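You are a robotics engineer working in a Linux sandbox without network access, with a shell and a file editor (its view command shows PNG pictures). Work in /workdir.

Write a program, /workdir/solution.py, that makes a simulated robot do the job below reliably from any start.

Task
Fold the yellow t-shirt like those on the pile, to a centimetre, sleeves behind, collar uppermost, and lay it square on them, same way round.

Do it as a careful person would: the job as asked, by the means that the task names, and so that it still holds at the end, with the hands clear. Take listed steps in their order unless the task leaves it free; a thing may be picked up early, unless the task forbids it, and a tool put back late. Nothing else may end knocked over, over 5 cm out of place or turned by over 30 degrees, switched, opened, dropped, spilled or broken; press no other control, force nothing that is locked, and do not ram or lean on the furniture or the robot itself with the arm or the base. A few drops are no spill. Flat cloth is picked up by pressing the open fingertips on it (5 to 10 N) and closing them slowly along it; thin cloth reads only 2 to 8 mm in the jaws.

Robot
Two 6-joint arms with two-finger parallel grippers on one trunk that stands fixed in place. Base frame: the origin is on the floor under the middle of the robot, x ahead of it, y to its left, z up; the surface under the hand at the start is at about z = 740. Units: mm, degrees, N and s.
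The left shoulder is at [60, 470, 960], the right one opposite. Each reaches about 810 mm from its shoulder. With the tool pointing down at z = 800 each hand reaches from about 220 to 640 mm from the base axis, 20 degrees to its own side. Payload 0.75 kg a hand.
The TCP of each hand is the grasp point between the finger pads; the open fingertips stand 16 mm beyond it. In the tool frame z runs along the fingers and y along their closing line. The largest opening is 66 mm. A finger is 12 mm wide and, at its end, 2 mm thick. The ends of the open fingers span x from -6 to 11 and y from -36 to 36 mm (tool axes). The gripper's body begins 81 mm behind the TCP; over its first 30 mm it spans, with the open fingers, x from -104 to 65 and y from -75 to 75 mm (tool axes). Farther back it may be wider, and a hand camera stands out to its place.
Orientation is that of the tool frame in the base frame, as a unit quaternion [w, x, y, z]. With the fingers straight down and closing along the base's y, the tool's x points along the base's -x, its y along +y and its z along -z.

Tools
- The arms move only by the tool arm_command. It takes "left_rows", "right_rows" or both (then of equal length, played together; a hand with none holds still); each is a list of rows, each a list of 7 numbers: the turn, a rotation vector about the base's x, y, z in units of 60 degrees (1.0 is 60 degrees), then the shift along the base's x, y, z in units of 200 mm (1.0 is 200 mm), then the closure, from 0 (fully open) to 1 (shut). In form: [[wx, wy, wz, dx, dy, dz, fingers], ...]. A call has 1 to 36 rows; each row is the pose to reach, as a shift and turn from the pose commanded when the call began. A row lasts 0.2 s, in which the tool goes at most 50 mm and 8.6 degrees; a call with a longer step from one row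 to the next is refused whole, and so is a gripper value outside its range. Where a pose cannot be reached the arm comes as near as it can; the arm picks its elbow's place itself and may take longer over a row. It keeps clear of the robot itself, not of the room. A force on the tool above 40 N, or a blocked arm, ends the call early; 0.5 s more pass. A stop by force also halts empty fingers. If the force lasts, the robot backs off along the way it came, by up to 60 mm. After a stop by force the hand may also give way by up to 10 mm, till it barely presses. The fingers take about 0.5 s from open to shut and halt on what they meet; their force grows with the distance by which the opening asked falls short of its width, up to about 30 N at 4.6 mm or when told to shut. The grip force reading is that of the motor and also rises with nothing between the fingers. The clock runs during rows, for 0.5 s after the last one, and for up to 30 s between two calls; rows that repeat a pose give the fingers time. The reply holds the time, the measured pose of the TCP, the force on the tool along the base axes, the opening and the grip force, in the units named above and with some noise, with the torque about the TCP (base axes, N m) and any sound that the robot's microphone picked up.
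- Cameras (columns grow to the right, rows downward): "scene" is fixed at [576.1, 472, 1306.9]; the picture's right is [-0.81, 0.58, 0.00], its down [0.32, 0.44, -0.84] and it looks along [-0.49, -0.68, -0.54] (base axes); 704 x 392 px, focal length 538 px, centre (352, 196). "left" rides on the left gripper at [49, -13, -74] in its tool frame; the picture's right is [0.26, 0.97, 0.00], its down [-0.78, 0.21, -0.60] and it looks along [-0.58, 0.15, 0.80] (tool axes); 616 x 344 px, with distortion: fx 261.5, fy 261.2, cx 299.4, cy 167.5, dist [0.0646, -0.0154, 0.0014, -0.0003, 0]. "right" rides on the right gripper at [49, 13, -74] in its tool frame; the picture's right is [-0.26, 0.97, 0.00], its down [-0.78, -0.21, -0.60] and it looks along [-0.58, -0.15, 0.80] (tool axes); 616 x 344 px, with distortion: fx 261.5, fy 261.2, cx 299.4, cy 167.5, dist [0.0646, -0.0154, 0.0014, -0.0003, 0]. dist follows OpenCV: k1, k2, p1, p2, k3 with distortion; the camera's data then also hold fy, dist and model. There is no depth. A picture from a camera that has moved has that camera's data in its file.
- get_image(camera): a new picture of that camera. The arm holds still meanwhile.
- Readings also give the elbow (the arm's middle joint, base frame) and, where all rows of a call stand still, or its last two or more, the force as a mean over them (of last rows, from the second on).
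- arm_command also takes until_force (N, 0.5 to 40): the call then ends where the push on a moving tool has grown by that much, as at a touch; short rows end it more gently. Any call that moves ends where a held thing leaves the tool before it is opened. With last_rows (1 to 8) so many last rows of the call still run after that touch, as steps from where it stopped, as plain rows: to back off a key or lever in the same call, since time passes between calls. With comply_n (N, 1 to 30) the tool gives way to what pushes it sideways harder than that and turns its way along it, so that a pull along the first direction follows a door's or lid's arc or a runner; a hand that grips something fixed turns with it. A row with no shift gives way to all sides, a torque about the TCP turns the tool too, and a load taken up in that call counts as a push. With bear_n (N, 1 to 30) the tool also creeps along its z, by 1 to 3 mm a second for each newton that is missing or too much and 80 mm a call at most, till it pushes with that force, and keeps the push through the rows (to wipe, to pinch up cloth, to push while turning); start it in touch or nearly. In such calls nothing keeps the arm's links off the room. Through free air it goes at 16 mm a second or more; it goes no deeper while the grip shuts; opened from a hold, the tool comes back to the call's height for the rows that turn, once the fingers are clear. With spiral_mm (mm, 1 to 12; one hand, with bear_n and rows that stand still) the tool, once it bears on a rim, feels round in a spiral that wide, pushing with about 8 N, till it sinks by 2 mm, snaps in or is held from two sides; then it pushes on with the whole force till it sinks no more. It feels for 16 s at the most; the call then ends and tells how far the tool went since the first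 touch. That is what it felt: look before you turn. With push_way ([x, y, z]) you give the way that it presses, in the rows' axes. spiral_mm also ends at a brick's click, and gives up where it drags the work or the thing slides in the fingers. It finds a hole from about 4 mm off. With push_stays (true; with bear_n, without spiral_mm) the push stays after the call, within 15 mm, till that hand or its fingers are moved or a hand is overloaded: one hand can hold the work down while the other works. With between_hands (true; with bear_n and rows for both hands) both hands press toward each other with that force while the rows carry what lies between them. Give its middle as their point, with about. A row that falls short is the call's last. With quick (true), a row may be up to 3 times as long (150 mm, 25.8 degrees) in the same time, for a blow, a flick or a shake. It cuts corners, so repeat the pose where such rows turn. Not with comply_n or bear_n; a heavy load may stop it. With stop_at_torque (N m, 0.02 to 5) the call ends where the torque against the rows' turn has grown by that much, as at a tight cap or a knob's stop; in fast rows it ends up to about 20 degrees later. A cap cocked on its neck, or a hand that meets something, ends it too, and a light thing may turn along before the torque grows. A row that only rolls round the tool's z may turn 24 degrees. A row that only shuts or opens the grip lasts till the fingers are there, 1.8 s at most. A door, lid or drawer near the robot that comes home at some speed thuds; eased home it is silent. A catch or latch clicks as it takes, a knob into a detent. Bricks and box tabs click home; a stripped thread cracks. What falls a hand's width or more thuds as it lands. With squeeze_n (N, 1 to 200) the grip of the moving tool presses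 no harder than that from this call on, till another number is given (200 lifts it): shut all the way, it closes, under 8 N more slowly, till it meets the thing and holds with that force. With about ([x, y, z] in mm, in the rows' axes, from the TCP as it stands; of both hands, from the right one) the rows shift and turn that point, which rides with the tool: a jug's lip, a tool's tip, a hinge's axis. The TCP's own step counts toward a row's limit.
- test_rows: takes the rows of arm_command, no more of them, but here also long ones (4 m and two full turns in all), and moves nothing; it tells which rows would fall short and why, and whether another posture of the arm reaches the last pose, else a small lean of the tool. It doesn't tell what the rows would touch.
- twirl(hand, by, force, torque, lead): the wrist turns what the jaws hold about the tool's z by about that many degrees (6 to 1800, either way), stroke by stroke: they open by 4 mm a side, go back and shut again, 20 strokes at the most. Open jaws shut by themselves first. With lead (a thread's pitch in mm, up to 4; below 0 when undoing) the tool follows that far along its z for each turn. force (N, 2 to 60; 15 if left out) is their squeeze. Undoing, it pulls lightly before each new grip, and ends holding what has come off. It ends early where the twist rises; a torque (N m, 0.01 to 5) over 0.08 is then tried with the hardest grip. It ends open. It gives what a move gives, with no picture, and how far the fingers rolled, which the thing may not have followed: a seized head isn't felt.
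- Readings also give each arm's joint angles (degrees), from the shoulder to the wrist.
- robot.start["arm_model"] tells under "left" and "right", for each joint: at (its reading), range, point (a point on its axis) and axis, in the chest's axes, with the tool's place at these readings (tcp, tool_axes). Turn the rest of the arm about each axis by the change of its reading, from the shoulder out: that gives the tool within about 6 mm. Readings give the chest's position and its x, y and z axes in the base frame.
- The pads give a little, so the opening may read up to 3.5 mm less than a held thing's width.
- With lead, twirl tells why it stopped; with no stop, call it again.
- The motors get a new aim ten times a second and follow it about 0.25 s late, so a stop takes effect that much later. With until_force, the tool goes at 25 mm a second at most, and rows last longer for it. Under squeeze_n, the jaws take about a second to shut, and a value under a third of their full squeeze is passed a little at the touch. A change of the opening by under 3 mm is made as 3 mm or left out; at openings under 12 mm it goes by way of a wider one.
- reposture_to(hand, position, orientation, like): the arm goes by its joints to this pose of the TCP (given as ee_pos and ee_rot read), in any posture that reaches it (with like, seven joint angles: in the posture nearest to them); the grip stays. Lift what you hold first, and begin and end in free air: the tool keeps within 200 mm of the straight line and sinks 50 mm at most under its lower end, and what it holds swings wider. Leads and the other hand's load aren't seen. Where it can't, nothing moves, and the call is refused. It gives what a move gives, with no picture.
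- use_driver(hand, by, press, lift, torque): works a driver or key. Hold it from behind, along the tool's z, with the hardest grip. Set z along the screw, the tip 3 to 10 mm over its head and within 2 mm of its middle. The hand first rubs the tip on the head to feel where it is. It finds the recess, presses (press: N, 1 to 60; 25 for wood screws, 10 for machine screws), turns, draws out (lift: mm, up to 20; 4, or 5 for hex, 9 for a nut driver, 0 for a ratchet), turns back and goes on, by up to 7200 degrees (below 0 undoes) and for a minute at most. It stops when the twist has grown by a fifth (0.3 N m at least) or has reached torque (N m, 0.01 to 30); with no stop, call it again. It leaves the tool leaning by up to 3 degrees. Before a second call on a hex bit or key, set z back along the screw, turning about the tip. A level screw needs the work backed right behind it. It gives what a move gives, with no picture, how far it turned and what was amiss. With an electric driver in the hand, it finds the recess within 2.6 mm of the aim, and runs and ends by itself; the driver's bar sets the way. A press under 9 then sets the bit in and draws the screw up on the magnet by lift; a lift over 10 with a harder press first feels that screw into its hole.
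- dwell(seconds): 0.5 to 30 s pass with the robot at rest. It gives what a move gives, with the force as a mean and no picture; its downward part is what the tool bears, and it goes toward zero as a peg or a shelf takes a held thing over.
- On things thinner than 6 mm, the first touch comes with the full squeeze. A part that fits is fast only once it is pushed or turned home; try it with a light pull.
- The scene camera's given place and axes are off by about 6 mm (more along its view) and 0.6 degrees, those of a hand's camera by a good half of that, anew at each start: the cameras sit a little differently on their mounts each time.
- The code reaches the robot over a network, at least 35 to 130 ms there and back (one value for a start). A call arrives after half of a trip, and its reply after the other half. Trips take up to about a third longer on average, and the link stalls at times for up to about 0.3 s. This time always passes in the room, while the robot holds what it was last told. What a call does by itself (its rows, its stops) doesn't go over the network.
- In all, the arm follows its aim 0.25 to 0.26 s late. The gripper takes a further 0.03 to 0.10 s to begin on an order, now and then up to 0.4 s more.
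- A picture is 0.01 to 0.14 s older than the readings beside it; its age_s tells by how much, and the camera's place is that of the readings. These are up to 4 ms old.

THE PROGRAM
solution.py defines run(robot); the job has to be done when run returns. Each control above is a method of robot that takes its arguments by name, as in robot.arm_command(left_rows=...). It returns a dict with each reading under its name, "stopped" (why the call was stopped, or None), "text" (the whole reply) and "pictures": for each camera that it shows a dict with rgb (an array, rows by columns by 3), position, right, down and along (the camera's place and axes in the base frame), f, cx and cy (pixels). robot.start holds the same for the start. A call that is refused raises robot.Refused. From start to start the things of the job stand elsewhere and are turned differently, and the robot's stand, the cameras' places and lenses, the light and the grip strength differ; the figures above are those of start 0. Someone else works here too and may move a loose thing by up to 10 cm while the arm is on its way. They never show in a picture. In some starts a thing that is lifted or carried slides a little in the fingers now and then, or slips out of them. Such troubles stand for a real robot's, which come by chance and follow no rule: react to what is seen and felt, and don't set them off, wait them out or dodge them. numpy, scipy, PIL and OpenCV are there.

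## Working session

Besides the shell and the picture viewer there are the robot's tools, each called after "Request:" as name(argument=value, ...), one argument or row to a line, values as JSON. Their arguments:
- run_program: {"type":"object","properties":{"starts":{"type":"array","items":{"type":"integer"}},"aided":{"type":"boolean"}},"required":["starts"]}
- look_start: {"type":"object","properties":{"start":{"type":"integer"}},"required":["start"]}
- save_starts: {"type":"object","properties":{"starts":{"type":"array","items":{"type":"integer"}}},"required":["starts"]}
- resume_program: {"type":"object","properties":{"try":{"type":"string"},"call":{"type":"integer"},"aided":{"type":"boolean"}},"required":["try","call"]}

Start 0 reads:
t: 0.0
left_ee_pos: [367.8, 197.9, 1007.9]
left_ee_rot: [-0.005, 0.001, 1.0, 0.006]
left_contact_force: [0.5, -0.7, 0.1]
left_moment: [-0.01, 0.02, -0.03]
left_opening: 65.9
left_grip_force: 0.2
left_joint angles: [41.5, 11.1, 0.0, 85.7, 0.0, 84.2, 41.3]
left_elbow: [147.0, 392.9, 1242.9]
right_ee_pos: [262.7, -120.5, 1073.5]
right_ee_rot: [-0.003, -0.003, 1.0, -0.007]
right_contact_force: [-0.1, 0.4, 0.2]
right_moment: [0.01, 0.0, 0.02]
right_opening: 65.9
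right_grip_force: 0.2
right_joint angles: [59.9, 9.5, 0.0, 75.3, 0.0, 96.1, 59.6]
right_elbow: [114.0, -376.1, 1245.9]
chest position: [-0.0, -0.0, 960.2]
chest axes: [[1.0, 0.0, 0.0], [0.0, 1.0, 0.0], [0.0, 0.0, 1.0]]
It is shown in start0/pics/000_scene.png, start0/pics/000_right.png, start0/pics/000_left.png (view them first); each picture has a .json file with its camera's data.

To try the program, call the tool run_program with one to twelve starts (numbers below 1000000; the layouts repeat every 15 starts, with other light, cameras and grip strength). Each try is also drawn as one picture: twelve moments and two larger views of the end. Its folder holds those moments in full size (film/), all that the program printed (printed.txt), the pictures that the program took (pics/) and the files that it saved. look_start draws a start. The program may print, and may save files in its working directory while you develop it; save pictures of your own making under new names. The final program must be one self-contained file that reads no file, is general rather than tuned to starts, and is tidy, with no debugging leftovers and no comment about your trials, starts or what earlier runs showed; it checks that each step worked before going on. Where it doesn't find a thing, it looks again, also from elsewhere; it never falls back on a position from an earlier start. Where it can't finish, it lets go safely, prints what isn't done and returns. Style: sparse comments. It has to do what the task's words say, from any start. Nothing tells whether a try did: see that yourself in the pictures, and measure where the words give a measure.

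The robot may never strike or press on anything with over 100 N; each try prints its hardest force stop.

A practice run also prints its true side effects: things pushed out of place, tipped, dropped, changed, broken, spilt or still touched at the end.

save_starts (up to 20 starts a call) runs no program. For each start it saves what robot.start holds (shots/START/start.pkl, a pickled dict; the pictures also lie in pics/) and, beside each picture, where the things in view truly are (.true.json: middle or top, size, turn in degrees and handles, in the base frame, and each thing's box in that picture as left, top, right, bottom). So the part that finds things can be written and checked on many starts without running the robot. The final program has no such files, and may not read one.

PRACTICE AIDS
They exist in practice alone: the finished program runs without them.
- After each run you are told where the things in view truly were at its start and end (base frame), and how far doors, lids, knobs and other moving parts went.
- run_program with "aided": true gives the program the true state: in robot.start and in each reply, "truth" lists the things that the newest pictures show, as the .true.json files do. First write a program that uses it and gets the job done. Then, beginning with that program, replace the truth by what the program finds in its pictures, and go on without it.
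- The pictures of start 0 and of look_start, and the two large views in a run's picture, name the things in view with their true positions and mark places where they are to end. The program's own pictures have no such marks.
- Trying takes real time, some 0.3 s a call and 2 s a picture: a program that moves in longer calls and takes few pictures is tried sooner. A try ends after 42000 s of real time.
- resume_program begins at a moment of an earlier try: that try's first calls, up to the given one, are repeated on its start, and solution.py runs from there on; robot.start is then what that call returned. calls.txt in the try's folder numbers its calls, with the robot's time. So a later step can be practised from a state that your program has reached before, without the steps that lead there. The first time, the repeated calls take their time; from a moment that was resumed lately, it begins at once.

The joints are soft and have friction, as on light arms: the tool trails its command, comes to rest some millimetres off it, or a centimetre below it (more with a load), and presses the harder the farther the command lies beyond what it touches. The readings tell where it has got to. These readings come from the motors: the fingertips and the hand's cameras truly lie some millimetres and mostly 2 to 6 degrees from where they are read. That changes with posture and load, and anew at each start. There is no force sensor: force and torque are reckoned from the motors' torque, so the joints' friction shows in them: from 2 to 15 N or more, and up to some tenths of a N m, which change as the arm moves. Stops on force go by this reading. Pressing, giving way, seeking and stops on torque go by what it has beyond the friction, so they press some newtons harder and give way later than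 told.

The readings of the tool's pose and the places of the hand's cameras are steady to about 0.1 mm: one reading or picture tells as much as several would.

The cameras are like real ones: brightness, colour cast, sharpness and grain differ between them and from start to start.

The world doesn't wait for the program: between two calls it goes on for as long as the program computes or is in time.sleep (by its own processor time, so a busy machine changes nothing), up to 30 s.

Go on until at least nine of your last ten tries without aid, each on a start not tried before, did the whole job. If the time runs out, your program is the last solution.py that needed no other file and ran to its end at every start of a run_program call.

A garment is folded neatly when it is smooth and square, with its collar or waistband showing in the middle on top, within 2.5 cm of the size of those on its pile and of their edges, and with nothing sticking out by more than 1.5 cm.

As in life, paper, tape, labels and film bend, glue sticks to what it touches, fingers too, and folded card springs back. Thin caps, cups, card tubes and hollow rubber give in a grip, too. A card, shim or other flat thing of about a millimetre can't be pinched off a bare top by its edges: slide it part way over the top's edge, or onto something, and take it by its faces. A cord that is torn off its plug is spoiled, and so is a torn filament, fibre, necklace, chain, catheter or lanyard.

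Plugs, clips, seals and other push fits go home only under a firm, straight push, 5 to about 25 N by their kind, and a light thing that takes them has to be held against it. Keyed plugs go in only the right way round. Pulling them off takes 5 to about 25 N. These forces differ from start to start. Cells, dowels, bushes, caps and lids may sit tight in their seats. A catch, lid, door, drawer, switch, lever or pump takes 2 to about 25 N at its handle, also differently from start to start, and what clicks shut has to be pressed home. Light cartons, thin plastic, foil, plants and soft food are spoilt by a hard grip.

```bash
cd /workdir; ls -laR . | head -50; cat start0/pics/*.json; nproc; free -g; python3 -V
```

```text
.:
total 16
drwxr-xr-x  4 agent agent 4096 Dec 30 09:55 .
drwxr-xr-x 22 root  root  4096 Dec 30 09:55 ..
drwxr-xr-x  2 agent agent 4096 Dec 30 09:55 pics
drwxr-xr-x  3 agent agent 4096 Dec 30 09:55 start0

./pics:
total 8
drwxr-xr-x 2 agent agent 4096 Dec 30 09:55 .
drwxr-xr-x 4 agent agent 4096 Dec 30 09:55 ..

./start0:
total 12
drwxr-xr-x 3 agent agent 4096 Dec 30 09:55 .
drwxr-xr-x 4 agent agent 4096 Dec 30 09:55 ..
drwxr-xr-x 2 agent agent 4096 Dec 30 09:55 pics

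./start0/pics:
total 896
drwxr-xr-x 2 agent agent   4096 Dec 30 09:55 .
drwxr-xr-x 3 agent agent   4096 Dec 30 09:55 ..
-rw-r--r-- 1 agent agent    274 Jan  1  1970 000_left.json
-rw-r--r-- 1 agent agent 217384 Jan  1  1970 000_left.png
-rw-r--r-- 1 agent agent    278 Jan  1  1970 000_right.json
-rw-r--r-- 1 agent agent 288875 Jan  1  1970 000_right.png
-rw-r--r-- 1 agent agent    196 Jan  1  1970 000_scene.json
-rw-r--r-- 1 agent agent 382813 Jan  1  1970 000_scene.png
{"position": [319.9, 184.0, 1082.0], "right": [-0.2524, 0.9675, 0.0132], "down": [0.7829, 0.1962, 0.5905], "along": [0.5687, 0.1594, -0.807], "f": 261.5, "cx": 299.4, "cy": 167.5, "fy": 261.2, "dist": [0.0646, -0.0154, 0.0014, -0.0003, 0], "model": "radial", "age_s": 0.098}{"position": [214.5, -106.8, 1147.5], "right": [0.2526, 0.9674, -0.0161], "down": [0.7805, -0.1939, 0.5943], "along": [0.5718, -0.1627, -0.8041], "f": 261.5, "cx": 299.4, "cy": 167.5, "fy": 261.2, "dist": [0.0646, -0.0154, 0.0014, -0.0003, 0], "model": "radial", "age_s": 0.093}{"position": [576.1, 472.0, 1306.9], "right": [-0.8115, 0.5843, 0.0], "down": [0.3163, 0.4394, -0.8408], "along": [-0.4913, -0.6823, -0.5414], "f": 538.5, "cx": 352.0, "cy": 196.0, "age_s": 0.073}2
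               total        used        free      shared  buff/cache   available
Mem:               3           0           3           0           0           3
Swap:              0           0           0
Python 3.13.15
```

View /workdir/start0/pics/000_scene.png

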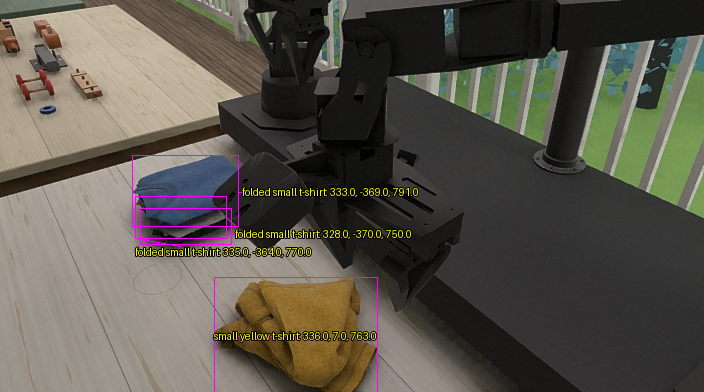

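View /workdir/start0/pics/000_left.png

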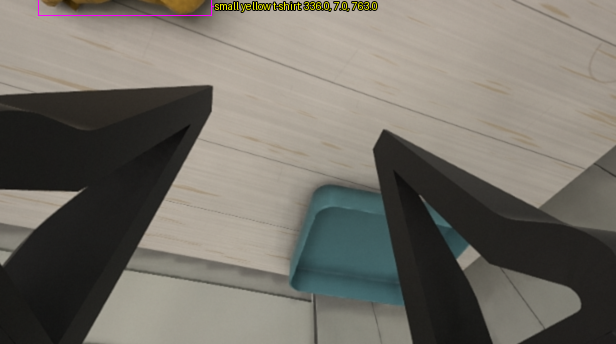

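View /workdir/start0/pics/000_right.png

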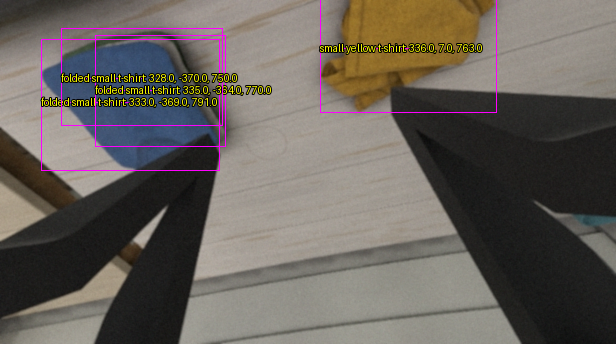

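Request:
save_starts(
  starts=[0,1,2,3,4,5,6,7,8,9,10,11,12,13,14],
)

```text
shots/0: start.pkl, pics/000_scene.true.json, pics/000_right.true.json, pics/000_left.true.json
shots/1: start.pkl, pics/000_scene.true.json, pics/000_right.true.json, pics/000_left.true.json
shots/2: start.pkl, pics/000_scene.true.json, pics/000_right.true.json, pics/000_left.true.json
shots/3: start.pkl, pics/000_scene.true.json, pics/000_right.true.json, pics/000_left.true.json
shots/4: start.pkl, pics/000_scene.true.json, pics/000_right.true.json, pics/000_left.true.json
shots/5: start.pkl, pics/000_scene.true.json, pics/000_right.true.json, pics/000_left.true.json
shots/6: start.pkl, pics/000_scene.true.json, pics/000_right.true.json, pics/000_left.true.json
shots/7: start.pkl, pics/000_scene.true.json, pics/000_right.true.json, pics/000_left.true.json
shots/8: start.pkl, pics/000_scene.true.json, pics/000_right.true.json, pics/000_left.true.json
shots/9: start.pkl, pics/000_scene.true.json, pics/000_right.true.json, pics/000_left.true.json
shots/10: start.pkl, pics/000_scene.true.json, pics/000_right.true.json, pics/000_left.true.json
shots/11: start.pkl, pics/000_scene.true.json, pics/000_right.true.json, pics/000_left.true.json
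shots/12: start.pkl, pics/000_scene.true.json, pics/000_right.true.json, pics/000_left.true.json
shots/13: start.pkl, pics/000_scene.true.json, pics/000_right.true.json, pics/000_left.true.json
shots/14: start.pkl, pics/000_scene.true.json, pics/000_right.true.json, pics/000_left.true.json
```

Request:
look_start(
  start=1,
)

```text
t: 0.0
left_ee_pos: [397.7, 317.2, 1064.0]
left_ee_rot: [-0.007, 0.0, 1.0, 0.003]
left_contact_force: [0.4, -0.2, 0.1]
left_moment: [-0.03, 0.0, -0.03]
left_opening: 65.9
left_grip_force: 0.1
left_joint angles: [24.4, 2.8, 0.0, 85.9, 0.0, 92.3, 24.3]
left_elbow: [127.1, 439.0, 1257.1]
right_ee_pos: [345.8, -66.8, 966.0]
right_ee_rot: [-0.005, -0.003, 1.0, -0.006]
right_contact_force: [0.1, -1.1, 0.8]
right_moment: [0.0, 0.01, 0.0]
right_opening: 65.9
right_grip_force: 0.0
right_joint angles: [54.7, 29.3, 0.0, 65.8, 0.1, 85.8, 54.3]
right_elbow: [175.0, -308.0, 1193.0]
chest position: [0.1, 0.0, 959.9]
chest axes: [[1.0, 0.0, 0.0], [0.0, 1.0, 0.0], [0.0, 0.0, 1.0]]
pictures: runs/002_start1/pics/000_scene.png, runs/002_start1/pics/000_right.png, runs/002_start1/pics/000_left.png
```

```bash
cd /workdir; ls -R shots/0 runs | head -50; for i in 0 1 2; do cat shots/$i/pics/000_scene.true.json; echo; done; python3 -c "
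import pickle
d=pickle.load(open('shots/0/start.pkl','rb'))
for k,v in d.items():
    if k!='pictures': print(k,v)
for k,v in d['pictures'].items(): print(k,{a:(b if a!='rgb' else b.shape) for a,b in v.items()})
"; pip list 2>/dev/null; which gcc g++ cc clang
```

```text
runs:
002_start1

runs/002_start1:
pics

runs/002_start1/pics:
000_left.json
000_left.png
000_right.json
000_right.png
000_scene.json
000_scene.png

shots/0:
pics
start.pkl

shots/0/pics:
000_left.json
000_left.png
000_left.true.json
000_right.json
000_right.png
000_right.true.json
000_scene.json
000_scene.png
000_scene.true.json
{"time_s": 0.0, "things": [{"name": "small yellow t-shirt", "centre": [336.0, 7.0, 763.0], "corners": [[432.0, -36.0, 742.0], [337.0, 128.0, 745.0], [217.0, -31.0, 754.0], [354.0, -105.0, 763.0]], "top_z": 800.0, "own_corners": [[245.0, 19.0, 742.0], [291.0, -60.0, 755.0], [357.0, -94.0, 751.0], [338.0, 115.0, 741.0]], "lies_open": 0.24, "neck": [425.0, -61.0, 754.0], "box": [214, 277, 377, 392]}, {"name": "folded small t-shirt", "centre": [333.0, -369.0, 791.0], "size": [180.0, 199.0, 20.0], "yaw": -93.0, "tilt": 0, "foot_top_z": [781.0, 801.0], "box": [132, 155, 238, 226]}, {"name": "folded small t-shirt", "centre": [335.0, -364.0, 770.0], "size": [180.0, 199.0, 20.0], "yaw": -92.0, "tilt": 0, "foot_top_z": [758.0, 783.0], "box": [135, 196, 226, 238]}, {"name": "folded small t-shirt", "centre": [328.0, -370.0, 750.0], "size": [180.0, 199.0, 20.0], "yaw": -94.0, "tilt": 0, "foot_top_z": [737.0, 762.0], "box": [140, 208, 231, 244]}]}
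{"time_s": 0.0, "things": [{"name": "small yellow t-shirt", "centre": [391.0, 152.0, 763.0], "corners": [[457.0, 59.0, 763.0], [497.0, 155.0, 742.0], [340.0, 261.0, 745.0], [302.0, 66.0, 754.0]], "top_z": 800.0, "own_corners": [[305.0, 124.0, 742.0], [381.0, 72.0, 755.0], [456.0, 70.0, 751.0], [347.0, 250.0, 741.0]], "lies_open": 0.24, "neck": [501.0, 129.0, 754.0], "box": [281, 262, 422, 384]}, {"name": "folded small t-shirt", "centre": [544.0, -160.0, 791.0], "size": [180.0, 199.0, 20.0], "yaw": -78.0, "tilt": 0, "foot_top_z": [781.0, 801.0], "box": [401, 159, 522, 232]}, {"name": "folded small t-shirt", "centre": [544.0, -151.0, 770.0], "size": [180.0, 199.0, 20.0], "yaw": -77.0, "tilt": 0, "foot_top_z": [758.0, 783.0], "box": [398, 192, 518, 242]}, {"name": "folded small t-shirt", "centre": [540.0, -159.0, 750.0], "size": [180.0, 199.0, 20.0], "yaw": -80.0, "tilt": 0, "foot_top_z": [737.0, 762.0], "box": [401, 207, 520, 251]}]}
{"time_s": 0.0, "things": [{"name": "small yellow t-shirt", "centre": [317.0, 79.0, 763.0], "corners": [[392.0, -7.0, 763.0], [422.0, 93.0, 742.0], [255.0, 183.0, 745.0], [237.0, -15.0, 754.0]], "top_z": 800.0, "own_corners": [[234.0, 42.0, 742.0], [315.0, -1.0, 755.0], [390.0, 4.0, 751.0], [263.0, 172.0, 741.0]], "lies_open": 0.24, "neck": [429.0, 68.0, 754.0], "box": [218, 252, 354, 383]}, {"name": "folded small t-shirt", "centre": [425.0, -164.0, 791.0], "size": [180.0, 199.0, 20.0], "yaw": -88.0, "tilt": 0, "foot_top_z": [781.0, 801.0], "box": [104, 363, 196, 392]}, {"name": "folded small t-shirt", "centre": [426.0, -157.0, 770.0], "size": [180.0, 199.0, 20.0], "yaw": -87.0, "tilt": 0, "foot_top_z": [758.0, 783.0], "box": [189, 368, 202, 392]}, {"name": "folded small t-shirt", "centre": [421.0, -165.0, 750.0], "size": [180.0, 199.0, 20.0],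 "yaw": -90.0, "tilt": 0, "foot_top_z": [737.0, 762.0]}, {"name": "shallow washing basket", "centre": [670.0, 545.0, 767.0], "size": [270.0, 240.0, 55.0], "yaw": -84.0, "tilt": 0, "foot_top_z": [740.0, 795.0], "box": [587, 263, 704, 392]}]}
stopped None
text t: 0.0
left_ee_pos: [367.8, 197.9, 1007.9]
left_ee_rot: [-0.005, 0.001, 1.0, 0.006]
left_contact_force: [0.5, -0.7, 0.1]
left_moment: [-0.01, 0.02, -0.03]
left_opening: 65.9
left_grip_force: 0.2
left_joint angles: [41.5, 11.1, 0.0, 85.7, 0.0, 84.2, 41.3]
left_elbow: [147.0, 392.9, 1242.9]
right_ee_pos: [262.7, -120.5, 1073.5]
right_ee_rot: [-0.003, -0.003, 1.0, -0.007]
right_contact_force: [-0.1, 0.4, 0.2]
right_moment: [0.01, 0.0, 0.02]
right_opening: 65.9
right_grip_force: 0.2
right_joint angles: [59.9, 9.5, 0.0, 75.3, 0.0, 96.1, 59.6]
right_elbow: [114.0, -376.1, 1245.9]
chest position: [-0.0, -0.0, 960.2]
chest axes: [[1.0, 0.0, 0.0], [0.0, 1.0, 0.0], [0.0, 0.0, 1.0]]
t 0.0
left_ee_pos [367.8, 197.9, 1007.9]
left_ee_rot [-0.005, 0.001, 1.0, 0.006]
left_contact_force [0.5, -0.7, 0.1]
left_moment [-0.01, 0.02, -0.03]
left_opening 65.9
left_grip_force 0.2
left_joint angles [41.5, 11.1, 0.0, 85.7, 0.0, 84.2, 41.3]
left_elbow [147.0, 392.9, 1242.9]
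right_ee_pos [262.7, -120.5, 1073.5]
right_ee_rot [-0.003, -0.003, 1.0, -0.007]
right_contact_force [-0.1, 0.4, 0.2]
right_moment [0.01, 0.0, 0.02]
right_opening 65.9
right_grip_force 0.2
right_joint angles [59.9, 9.5, 0.0, 75.3, 0.0, 96.1, 59.6]
right_elbow [114.0, -376.1, 1245.9]
chest position [-0.0, -0.0, 960.2]
chest axes [[1.0, 0.0, 0.0], [0.0, 1.0, 0.0], [0.0, 0.0, 1.0]]
arm_model {'left': {'at': [41.5, 11.09, 0.0, 85.7, -0.04, 84.17, 41.32], 'range': [[-175.0, 175.0], [-104.0, 70.0], [0.0, 0.0], [2.0, 178.0], [-175.0, 175.0], [-105.0, 126.0], [-175.0, 175.0]], 'point': [[60.0, 470.0, -48.0], [60.0, 470.0, 0.0], [60.0, 470.0, 0.0], [147.0, 393.0, 282.9], [295.7, 261.4, 259.3], [370.1, 195.6, 247.5], [368.8, 196.8, 142.8]], 'axis': [[0.0, 0.0, -1.0], [0.6627, 0.7489, 0.0], [0.0, 0.0, 0.0], [0.6627, 0.7489, 0.0], [-0.7437, 0.658, 0.1182], [0.6627, 0.7489, 0.0007], [0.012, -0.0116, 0.9999]], 'slides': [False, False, False, False, False, False, False], 'tcp': [367.8, 197.9, 47.8], 'tool_axes': [[-0.9999, 0.0023, 0.0112], [0.0025, 0.9999, 0.0115], [-0.0112, 0.0116, -0.9999]]}, 'right': {'at': [59.9, 9.5, 0.0, 75.31, -0.01, 96.1, 59.6], 'range': [[-175.0, 175.0], [-104.0, 70.0], [0.0, 0.0], [2.0, 178.0], [-175.0, 175.0], [-105.0, 126.0], [-175.0, 175.0]], 'point': [[60.0, -470.0, -48.1], [60.0, -470.0, 0.0], [60.0, -470.0, 0.0], [114.3, -376.3, 286.1], [214.2, -204.0, 304.1], [264.1, -117.9, 313.2], [263.3, -119.3, 208.5]], 'axis': [[0.0, 0.0, 1.0], [-0.8652, 0.5015, 0.0], [0.0, 0.0, 0.0], [-0.8652, 0.5015, 0.0], [0.4994, 0.8616, 0.0905], [-0.8652, 0.5015, -0.0002], [-0.0078, -0.0139, -0.9999]], 'slides': [False, False, False, False, False, False, False], 'tcp': [262.6, -120.6, 113.5], 'tool_axes': [[-1.0, -0.0044, 0.0071], [-0.0045, 0.9999, -0.0138], [-0.007, -0.0139,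 -0.9999]]}}
scene {'position': array([ 576.1,  472. , 1306.9]), 'right': array([-0.8115,  0.5843,  0.    ]), 'down': array([ 0.3163,  0.4394, -0.8408]), 'along': array([-0.4913, -0.6823, -0.5414]), 'f': 538.5, 'cx': 352.0, 'cy': 196.0, 'age_s': 0.073, 'rgb': (392, 704, 3)}
right {'position': array([ 214.5, -106.8, 1147.5]), 'right': array([ 0.2526,  0.9674, -0.0161]), 'down': array([ 0.7805, -0.1939,  0.5943]), 'along': array([ 0.5718, -0.1627, -0.8041]), 'f': 261.5, 'cx': 299.4, 'cy': 167.5, 'fy': 261.2, 'dist': array([ 0.0646, -0.0154,  0.0014, -0.0003,  0.    ]), 'model': 'radial', 'age_s': 0.093, 'rgb': (344, 616, 3)}
left {'position': array([ 319.9,  184. , 1082. ]), 'right': array([-0.2524,  0.9675,  0.0132]), 'down': array([0.7829, 0.1962, 0.5905]), 'along': array([ 0.5687,  0.1594, -0.807 ]), 'f': 261.5, 'cx': 299.4, 'cy': 167.5, 'fy': 261.2, 'dist': array([ 0.0646, -0.0154,  0.0014, -0.0003,  0.    ]), 'model': 'radial', 'age_s': 0.098, 'rgb': (344, 616, 3)}which: no gcc in (/usr/local/sbin:/usr/local/bin:/usr/sbin:/usr/bin:/sbin:/bin)
which: no g++ in (/usr/local/sbin:/usr/local/bin:/usr/sbin:/usr/bin:/sbin:/bin)
which: no cc in (/usr/local/sbin:/usr/local/bin:/usr/sbin:/usr/bin:/sbin:/bin)
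which: no clang in (/usr/local/sbin:/usr/local/bin:/usr/sbin:/usr/bin:/sbin:/bin)
```

```bash
cd /workdir; mkdir -p tmp; python3 -c "
from PIL import Image
ims=[Image.open(f'shots/{i}/pics/000_scene.png') for i in range(15)]
W,H=ims[0].size
for k in range(2):
    M=Image.new('RGB',(W*2,H*4))
    for j,im in enumerate(ims[k*8:k*8+8]):
        M.paste(im,((j%2)*W,(j//2)*H))
    M.save(f'tmp/m{k}.png')
"
```

```text
(no output)
```

View /workdir/tmp/m0.png

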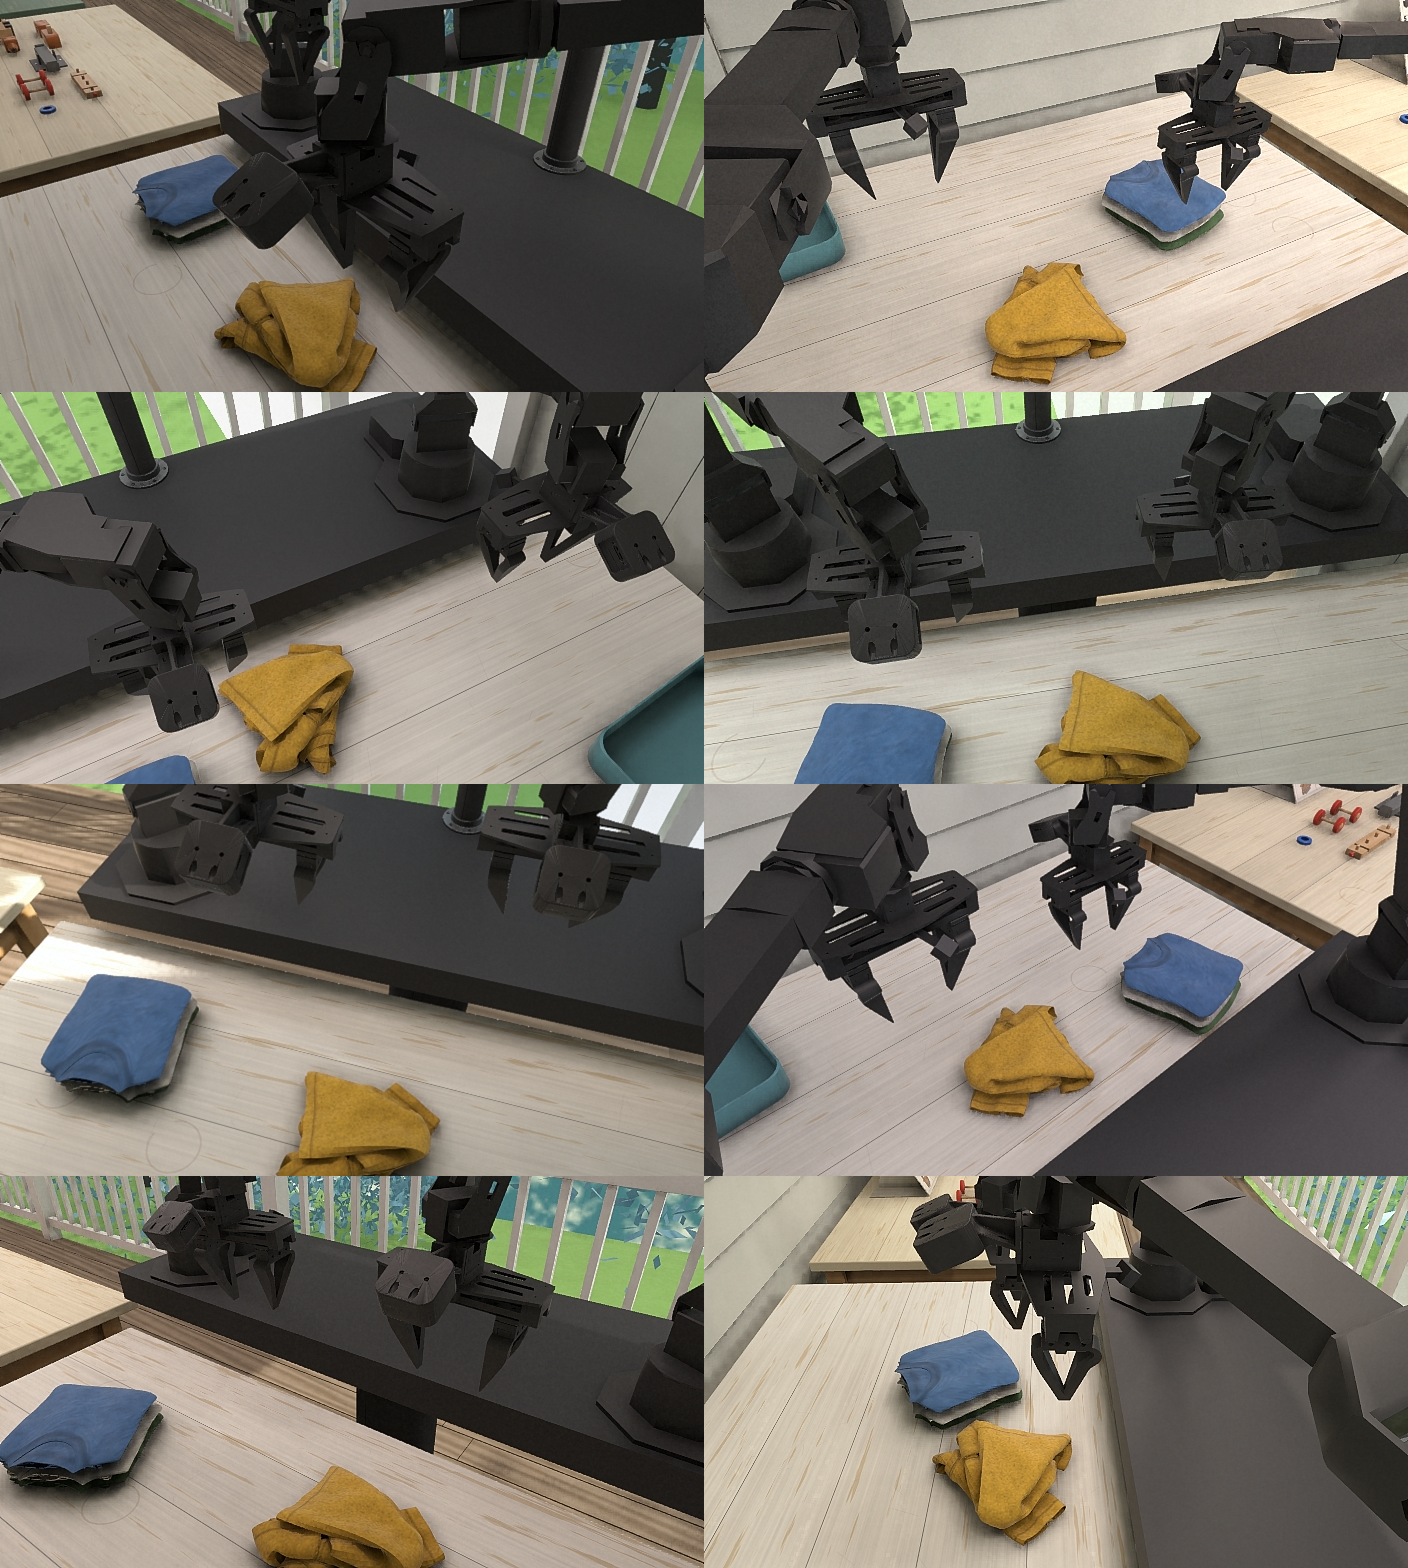

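View /workdir/tmp/m1.png

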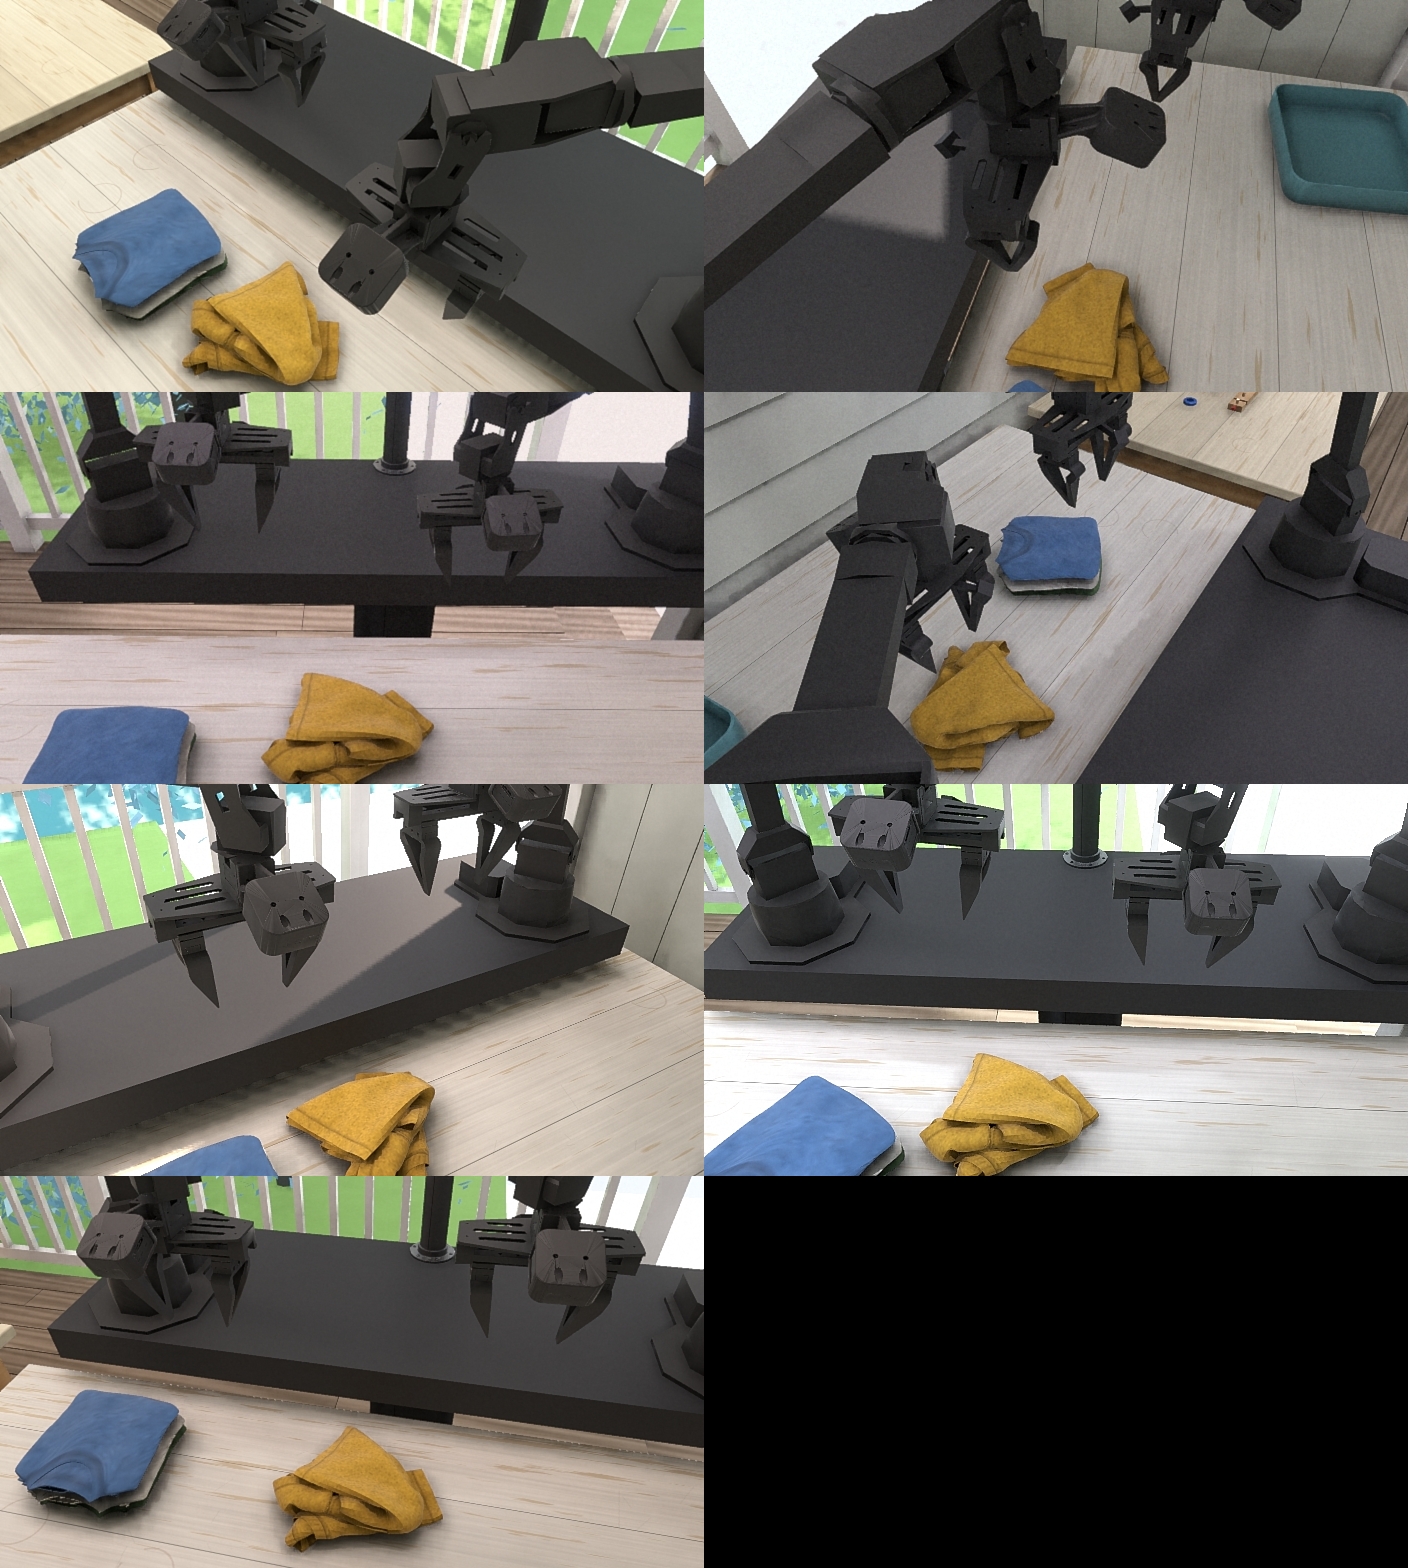

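```bash
cd /workdir; python3 -c "
import json,pickle,numpy as np
for i in range(15):
    T={}
    for c in ['scene','left','right']:
        for t in json.load(open(f'shots/{i}/pics/000_{c}.true.json'))['things']:
            T[(t['name'],tuple(t['centre']))]=t
    d=pickle.load(open(f'shots/{i}/start.pkl','rb'))
    print('==',i,'cam',d['pictures']['scene']['position'],d['pictures']['scene']['along'],d['pictures']['scene']['f'], d['arm_model']['left']['point'][1], d['chest position'])
    for k,t in T.items():
        print('   ',{a:b for a,b in t.items() if a not in('box','tilt','corners')})
"; python3 -c "
import importlib.metadata as m
for d in m.distributions(): print(d.name,d.version)"
```

```text
== 0 cam [ 576.1  472.  1306.9] [-0.4913 -0.6823 -0.5414] 538.5 [60.0, 470.0, 0.0] [-0.0, -0.0, 960.2]
    {'name': 'small yellow t-shirt', 'centre': [336.0, 7.0, 763.0], 'top_z': 800.0, 'own_corners': [[245.0, 19.0, 742.0], [291.0, -60.0, 755.0], [357.0, -94.0, 751.0], [338.0, 115.0, 741.0]], 'lies_open': 0.24, 'neck': [425.0, -61.0, 754.0]}
    {'name': 'folded small t-shirt', 'centre': [333.0, -369.0, 791.0], 'size': [180.0, 199.0, 20.0], 'yaw': -93.0, 'foot_top_z': [781.0, 801.0]}
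    {'name': 'folded small t-shirt', 'centre': [335.0, -364.0, 770.0], 'size': [180.0, 199.0, 20.0], 'yaw': -92.0, 'foot_top_z': [758.0, 783.0]}
    {'name': 'folded small t-shirt', 'centre': [328.0, -370.0, 750.0], 'size': [180.0, 199.0, 20.0], 'yaw': -94.0, 'foot_top_z': [737.0, 762.0]}
== 1 cam [-104.   377.2 1395.2] [ 0.7161 -0.3532 -0.602 ] 538.5 [60.0, 470.0, 0.0] [0.1, 0.0, 959.9]
    {'name': 'small yellow t-shirt', 'centre': [391.0, 152.0, 763.0], 'top_z': 800.0, 'own_corners': [[305.0, 124.0, 742.0], [381.0, 72.0, 755.0], [456.0, 70.0, 751.0], [347.0, 250.0, 741.0]], 'lies_open': 0.24, 'neck': [501.0, 129.0, 754.0]}
    {'name': 'folded small t-shirt', 'centre': [544.0, -160.0, 791.0], 'size': [180.0, 199.0, 20.0], 'yaw': -78.0, 'foot_top_z': [781.0, 801.0]}
    {'name': 'folded small t-shirt', 'centre': [544.0, -151.0, 770.0], 'size': [180.0, 199.0, 20.0], 'yaw': -77.0, 'foot_top_z': [758.0, 783.0]}
    {'name': 'folded small t-shirt', 'centre': [540.0, -159.0, 750.0], 'size': [180.0, 199.0, 20.0], 'yaw': -80.0, 'foot_top_z': [737.0, 762.0]}
== 2 cam [ 687.3  -14.8 1481.7] [-0.5686  0.292  -0.7691] 538.5 [60.0, 470.0, 0.0] [-0.1, -0.1, 959.9]
    {'name': 'small yellow t-shirt', 'centre': [317.0, 79.0, 763.0], 'top_z': 800.0, 'own_corners': [[234.0, 42.0, 742.0], [315.0, -1.0, 755.0], [390.0, 4.0, 751.0], [263.0, 172.0, 741.0]], 'lies_open': 0.24, 'neck': [429.0, 68.0, 754.0]}
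    {'name': 'folded small t-shirt', 'centre': [425.0, -164.0, 791.0], 'size': [180.0, 199.0, 20.0], 'yaw': -88.0, 'foot_top_z': [781.0, 801.0]}
    {'name': 'folded small t-shirt', 'centre': [426.0, -157.0, 770.0], 'size': [180.0, 199.0, 20.0], 'yaw': -87.0, 'foot_top_z': [758.0, 783.0]}
    {'name': 'folded small t-shirt', 'centre': [421.0, -165.0, 750.0], 'size': [180.0, 199.0, 20.0], 'yaw': -90.0, 'foot_top_z': [737.0, 762.0]}
    {'name': 'shallow washing basket', 'centre': [670.0, 545.0, 767.0], 'size': [270.0, 240.0, 55.0], 'yaw': -84.0, 'foot_top_z': [740.0, 795.0]}
== 3 cam [ 704.6 -122.5 1458.2] [-0.6225  0.1089 -0.775 ] 538.5 [60.0, 470.0, 0.0] [-0.1, -0.1, 960.2]
    {'name': 'small yellow t-shirt', 'centre': [419.0, 7.0, 763.0], 'top_z': 800.0, 'own_corners': [[330.0, 26.0, 742.0], [369.0, -57.0, 755.0], [433.0, -96.0, 751.0], [430.0, 114.0, 741.0]], 'lies_open': 0.24, 'neck': [503.0, -68.0, 754.0]}
    {'name': 'folded small t-shirt', 'centre': [420.0, -316.0, 791.0], 'size': [180.0, 199.0, 20.0], 'yaw': -106.0, 'foot_top_z': [781.0, 801.0]}
    {'name': 'folded small t-shirt', 'centre': [419.0, -312.0, 770.0], 'size': [180.0, 199.0, 20.0], 'yaw': -105.0, 'foot_top_z': [758.0, 783.0]}
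    {'name': 'folded small t-shirt', 'centre': [412.0, -317.0, 750.0], 'size': [180.0, 199.0, 20.0], 'yaw': -107.0, 'foot_top_z': [737.0, 762.0]}
== 4 cam [ 709.4   31.4 1458. ] [-0.5966 -0.1662 -0.7851] 538.5 [60.0, 470.0, 0.0] [0.0, 0.0, 960.0]
    {'name': 'small yellow t-shirt', 'centre': [433.0, -40.0, 763.0], 'top_z': 800.0, 'own_corners': [[350.0, -76.0, 742.0], [430.0, -120.0, 755.0], [505.0, -115.0, 751.0], [379.0, 53.0, 741.0]], 'lies_open': 0.24, 'neck': [545.0, -51.0, 754.0]}
    {'name': 'folded small t-shirt', 'centre': [380.0, -417.0, 791.0], 'size': [180.0, 199.0, 20.0], 'yaw': -84.0, 'foot_top_z': [781.0, 801.0]}
    {'name': 'folded small t-shirt', 'centre': [381.0, -408.0, 770.0], 'size': [180.0, 199.0, 20.0], 'yaw': -83.0, 'foot_top_z': [758.0, 783.0]}
    {'name': 'folded small t-shirt', 'centre': [376.0, -415.0, 750.0], 'size': [180.0, 199.0, 20.0], 'yaw': -86.0, 'foot_top_z': [737.0, 762.0]}
== 5 cam [ -69.9  319.8 1456.9] [ 0.5487 -0.4673 -0.6932] 538.5 [60.0, 470.0, 0.0] [-0.2, -0.1, 960.0]
    {'name': 'small yellow t-shirt', 'centre': [381.0, -4.0, 763.0], 'top_z': 800.0, 'own_corners': [[290.0, -11.0, 742.0], [351.0, -79.0, 755.0], [423.0, -99.0, 751.0], [361.0, 101.0, 741.0]], 'lies_open': 0.24, 'neck': [482.0, -53.0, 754.0]}
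    {'name': 'folded small t-shirt', 'centre': [326.0, -330.0, 791.0], 'size': [180.0, 199.0, 20.0], 'yaw': -77.0, 'foot_top_z': [781.0, 801.0]}
    {'name': 'folded small t-shirt', 'centre': [325.0, -321.0, 770.0], 'size': [180.0, 199.0, 20.0], 'yaw': -76.0, 'foot_top_z': [758.0, 783.0]}
    {'name': 'folded small t-shirt', 'centre': [321.0, -329.0, 750.0], 'size': [180.0, 199.0, 20.0], 'yaw': -79.0, 'foot_top_z': [737.0, 762.0]}
== 6 cam [ 797.1  433.2 1276.7] [-0.6903 -0.4777 -0.5434] 538.5 [60.0, 470.0, 0.0] [-0.1, -0.0, 960.0]
    {'name': 'small yellow t-shirt', 'centre': [433.0, 173.0, 763.0], 'top_z': 800.0, 'own_corners': [[346.0, 148.0, 742.0], [419.0, 94.0, 755.0], [494.0, 89.0, 751.0], [392.0, 272.0, 741.0]], 'lies_open': 0.24, 'neck': [542.0, 146.0, 754.0]}
    {'name': 'folded small t-shirt', 'centre': [506.0, -248.0, 791.0], 'size': [180.0, 199.0, 20.0], 'yaw': -62.0, 'foot_top_z': [781.0, 801.0]}
    {'name': 'folded small t-shirt', 'centre': [503.0, -244.0, 770.0], 'size': [180.0, 199.0, 20.0], 'yaw': -61.0, 'foot_top_z': [758.0, 783.0]}
    {'name': 'folded small t-shirt', 'centre': [501.0, -251.0, 750.0], 'size': [180.0, 199.0, 20.0], 'yaw': -64.0, 'foot_top_z': [737.0, 762.0]}
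== 7 cam [ 289.7  468.  1372.3] [-0.0143 -0.7873 -0.6164] 538.5 [60.0, 470.0, 0.0] [-0.1, -0.2, 960.0]
    {'name': 'small yellow t-shirt', 'centre': [352.0, -69.0, 763.0], 'top_z': 800.0, 'own_corners': [[262.0, -82.0, 742.0], [328.0, -146.0, 755.0], [401.0, -161.0, 751.0], [324.0, 35.0, 741.0]], 'lies_open': 0.24, 'neck': [457.0, -110.0, 754.0]}
    {'name': 'folded small t-shirt', 'centre': [444.0, -279.0, 791.0], 'size': [180.0, 199.0, 20.0], 'yaw': -63.0, 'foot_top_z': [781.0, 801.0]}
    {'name': 'folded small t-shirt', 'centre': [441.0, -275.0, 770.0], 'size': [180.0, 199.0, 20.0], 'yaw': -62.0, 'foot_top_z': [758.0, 783.0]}
    {'name': 'folded small t-shirt', 'centre': [439.0, -281.0, 750.0], 'size': [180.0, 199.0, 20.0], 'yaw': -64.0, 'foot_top_z': [737.0, 762.0]}
== 8 cam [ 618.8  340.5 1441.3] [-0.5143 -0.4682 -0.7185] 538.5 [60.0, 470.0, 0.0] [-0.0, 0.0, 960.0]
    {'name': 'small yellow t-shirt', 'centre': [403.0, -7.0, 763.0], 'top_z': 800.0, 'own_corners': [[312.0, -12.0, 742.0], [371.0, -82.0, 755.0], [443.0, -103.0, 751.0], [384.0, 98.0, 741.0]], 'lies_open': 0.24, 'neck': [503.0, -58.0, 754.0]}
    {'name': 'folded small t-shirt', 'centre': [436.0, -234.0, 791.0], 'size': [180.0, 199.0, 20.0], 'yaw': -99.0, 'foot_top_z': [781.0, 801.0]}
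    {'name': 'folded small t-shirt', 'centre': [437.0, -229.0, 770.0], 'size': [180.0, 199.0, 20.0], 'yaw': -97.0, 'foot_top_z': [758.0, 783.0]}
    {'name': 'folded small t-shirt', 'centre': [430.0, -235.0, 750.0], 'size': [180.0, 199.0, 20.0], 'yaw': -100.0, 'foot_top_z': [737.0, 762.0]}
== 9 cam [ 386.4 -331.5 1435.2] [-0.1666  0.6368 -0.7528] 538.5 [60.0, 470.0, 0.0] [0.0, -0.2, 960.0]
    {'name': 'small yellow t-shirt', 'centre': [350.0, 28.0, 763.0], 'top_z': 800.0, 'own_corners': [[259.0, 19.0, 742.0], [322.0, -48.0, 755.0], [395.0, -65.0, 751.0], [327.0, 133.0, 741.0]], 'lies_open': 0.24, 'neck': [453.0, -17.0, 754.0]}
    {'name': 'folded small t-shirt', 'centre': [341.0, -170.0, 791.0], 'size': [180.0, 199.0, 20.0], 'yaw': -106.0, 'foot_top_z': [781.0, 801.0]}
    {'name': 'folded small t-shirt', 'centre': [341.0, -166.0, 770.0], 'size': [180.0, 199.0, 20.0], 'yaw': -105.0, 'foot_top_z': [758.0, 783.0]}
    {'name': 'folded small t-shirt', 'centre': [334.0, -170.0, 750.0], 'size': [180.0, 199.0, 20.0], 'yaw': -107.0, 'foot_top_z': [737.0, 762.0]}
== 10 cam [ 846.3  -91.1 1347.4] [-7.761e-01  6.000e-04 -6.306e-01] 538.5 [60.0, 470.0, 0.0] [-0.1, 0.1, 959.9]
    {'name': 'small yellow t-shirt', 'centre': [425.0, -96.0, 763.0], 'top_z': 800.0, 'own_corners': [[334.0, -102.0, 742.0], [394.0, -171.0, 755.0], [466.0, -192.0, 751.0], [406.0, 9.0, 741.0]], 'lies_open': 0.24, 'neck': [525.0, -146.0, 754.0]}
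    {'name': 'folded small t-shirt', 'centre': [504.0, -377.0, 791.0], 'size': [180.0, 199.0, 20.0], 'yaw': -88.0, 'foot_top_z': [781.0, 801.0]}
    {'name': 'folded small t-shirt', 'centre': [505.0, -371.0, 770.0], 'size': [180.0, 199.0, 20.0], 'yaw': -87.0, 'foot_top_z': [758.0, 783.0]}
    {'name': 'folded small t-shirt', 'centre': [500.0, -379.0, 750.0], 'size': [180.0, 199.0, 20.0], 'yaw': -90.0, 'foot_top_z': [737.0, 762.0]}
== 11 cam [  43.1  335.4 1436.3] [ 0.3918 -0.5938 -0.7027] 538.5 [60.0, 470.0, 0.0] [0.1, -0.1, 960.0]
    {'name': 'small yellow t-shirt', 'centre': [390.0, 34.0, 763.0], 'top_z': 800.0, 'own_corners': [[299.0, 42.0, 742.0], [348.0, -35.0, 755.0], [416.0, -67.0, 751.0], [387.0, 141.0, 741.0]], 'lies_open': 0.24, 'neck': [482.0, -31.0, 754.0]}
    {'name': 'folded small t-shirt', 'centre': [472.0, -287.0, 791.0], 'size': [180.0, 199.0, 20.0], 'yaw': -59.0, 'foot_top_z': [781.0, 801.0]}
    {'name': 'folded small t-shirt', 'centre': [468.0, -286.0, 770.0], 'size': [180.0, 199.0, 20.0], 'yaw': -58.0, 'foot_top_z': [758.0, 783.0]}
    {'name': 'folded small t-shirt', 'centre': [467.0, -293.0, 750.0], 'size': [180.0, 199.0, 20.0], 'yaw': -61.0, 'foot_top_z': [737.0, 762.0]}
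== 12 cam [ 718.  -262.7 1320.7] [-0.7221  0.3792 -0.5786] 538.5 [60.0, 470.0, 0.0] [0.0, -0.0, 960.0]
    {'name': 'small yellow t-shirt', 'centre': [314.0, -13.0, 763.0], 'top_z': 800.0, 'own_corners': [[234.0, -56.0, 742.0], [318.0, -94.0, 755.0], [392.0, -82.0, 751.0], [252.0, 75.0, 741.0]], 'lies_open': 0.24, 'neck': [426.0, -15.0, 754.0]}
    {'name': 'folded small t-shirt', 'centre': [366.0, -243.0, 791.0], 'size': [180.0, 199.0, 20.0], 'yaw': -87.0, 'foot_top_z': [781.0, 801.0]}
    {'name': 'folded small t-shirt', 'centre': [367.0, -236.0, 770.0], 'size': [180.0, 199.0, 20.0], 'yaw': -86.0, 'foot_top_z': [758.0, 783.0]}
    {'name': 'folded small t-shirt', 'centre': [362.0, -244.0, 750.0], 'size': [180.0, 199.0, 20.0], 'yaw': -89.0, 'foot_top_z': [737.0, 762.0]}
== 13 cam [ 788.6    8.3 1355.9] [-0.765  -0.0547 -0.6418] 538.5 [60.0, 470.0, 0.0] [0.1, 0.1, 959.7]
    {'name': 'small yellow t-shirt', 'centre': [367.0, -86.0, 763.0], 'top_z': 800.0, 'own_corners': [[276.0, -89.0, 742.0], [335.0, -160.0, 755.0], [406.0, -183.0, 751.0], [352.0, 20.0, 741.0]], 'lies_open': 0.24, 'neck': [467.0, -139.0, 754.0]}
    {'name': 'folded small t-shirt', 'centre': [457.0, -324.0, 791.0], 'size': [180.0, 199.0, 20.0], 'yaw': -121.0, 'foot_top_z': [781.0, 801.0]}
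    {'name': 'folded small t-shirt', 'centre': [455.0, -320.0, 770.0], 'size': [180.0, 199.0, 20.0], 'yaw': -120.0, 'foot_top_z': [758.0, 783.0]}
    {'name': 'folded small t-shirt', 'centre': [446.0, -320.0, 750.0], 'size': [180.0, 199.0, 20.0], 'yaw': -123.0, 'foot_top_z': [737.0, 762.0]}
== 14 cam [ 776.9   50.4 1359.8] [-0.7448 -0.1535 -0.6494] 538.5 [60.0, 470.0, 0.0] [0.2, -0.1, 960.1]
    {'name': 'small yellow t-shirt', 'centre': [343.0, -44.0, 763.0], 'top_z': 800.0, 'own_corners': [[254.0, -27.0, 742.0], [295.0, -109.0, 755.0], [359.0, -147.0, 751.0], [352.0, 63.0, 741.0]], 'lies_open': 0.24, 'neck': [428.0, -118.0, 754.0]}
    {'name': 'folded small t-shirt', 'centre': [353.0, -411.0, 791.0], 'size': [180.0, 199.0, 20.0], 'yaw': -90.0, 'foot_top_z': [781.0, 801.0]}
    {'name': 'folded small t-shirt', 'centre': [354.0, -406.0, 770.0], 'size': [180.0, 199.0, 20.0], 'yaw': -89.0, 'foot_top_z': [758.0, 783.0]}
    {'name': 'folded small t-shirt', 'centre': [349.0, -412.0, 750.0], 'size': [180.0, 199.0, 20.0], 'yaw': -92.0, 'foot_top_z': [737.0, 762.0]}
opencv-python-headless 4.12.0.88
PyOpenGL 3.1.10
scipy 1.16.1
pillow 12.3.0
fsspec 2024.12.0
numpy 2.3.5
absl-py 2.2.2
glfw 2.10.0
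mujoco 3.10.0
etils 1.12.0
typing_extensions 4.15.0
importlib_resources 6.4.4
zipp 3.21.0
```

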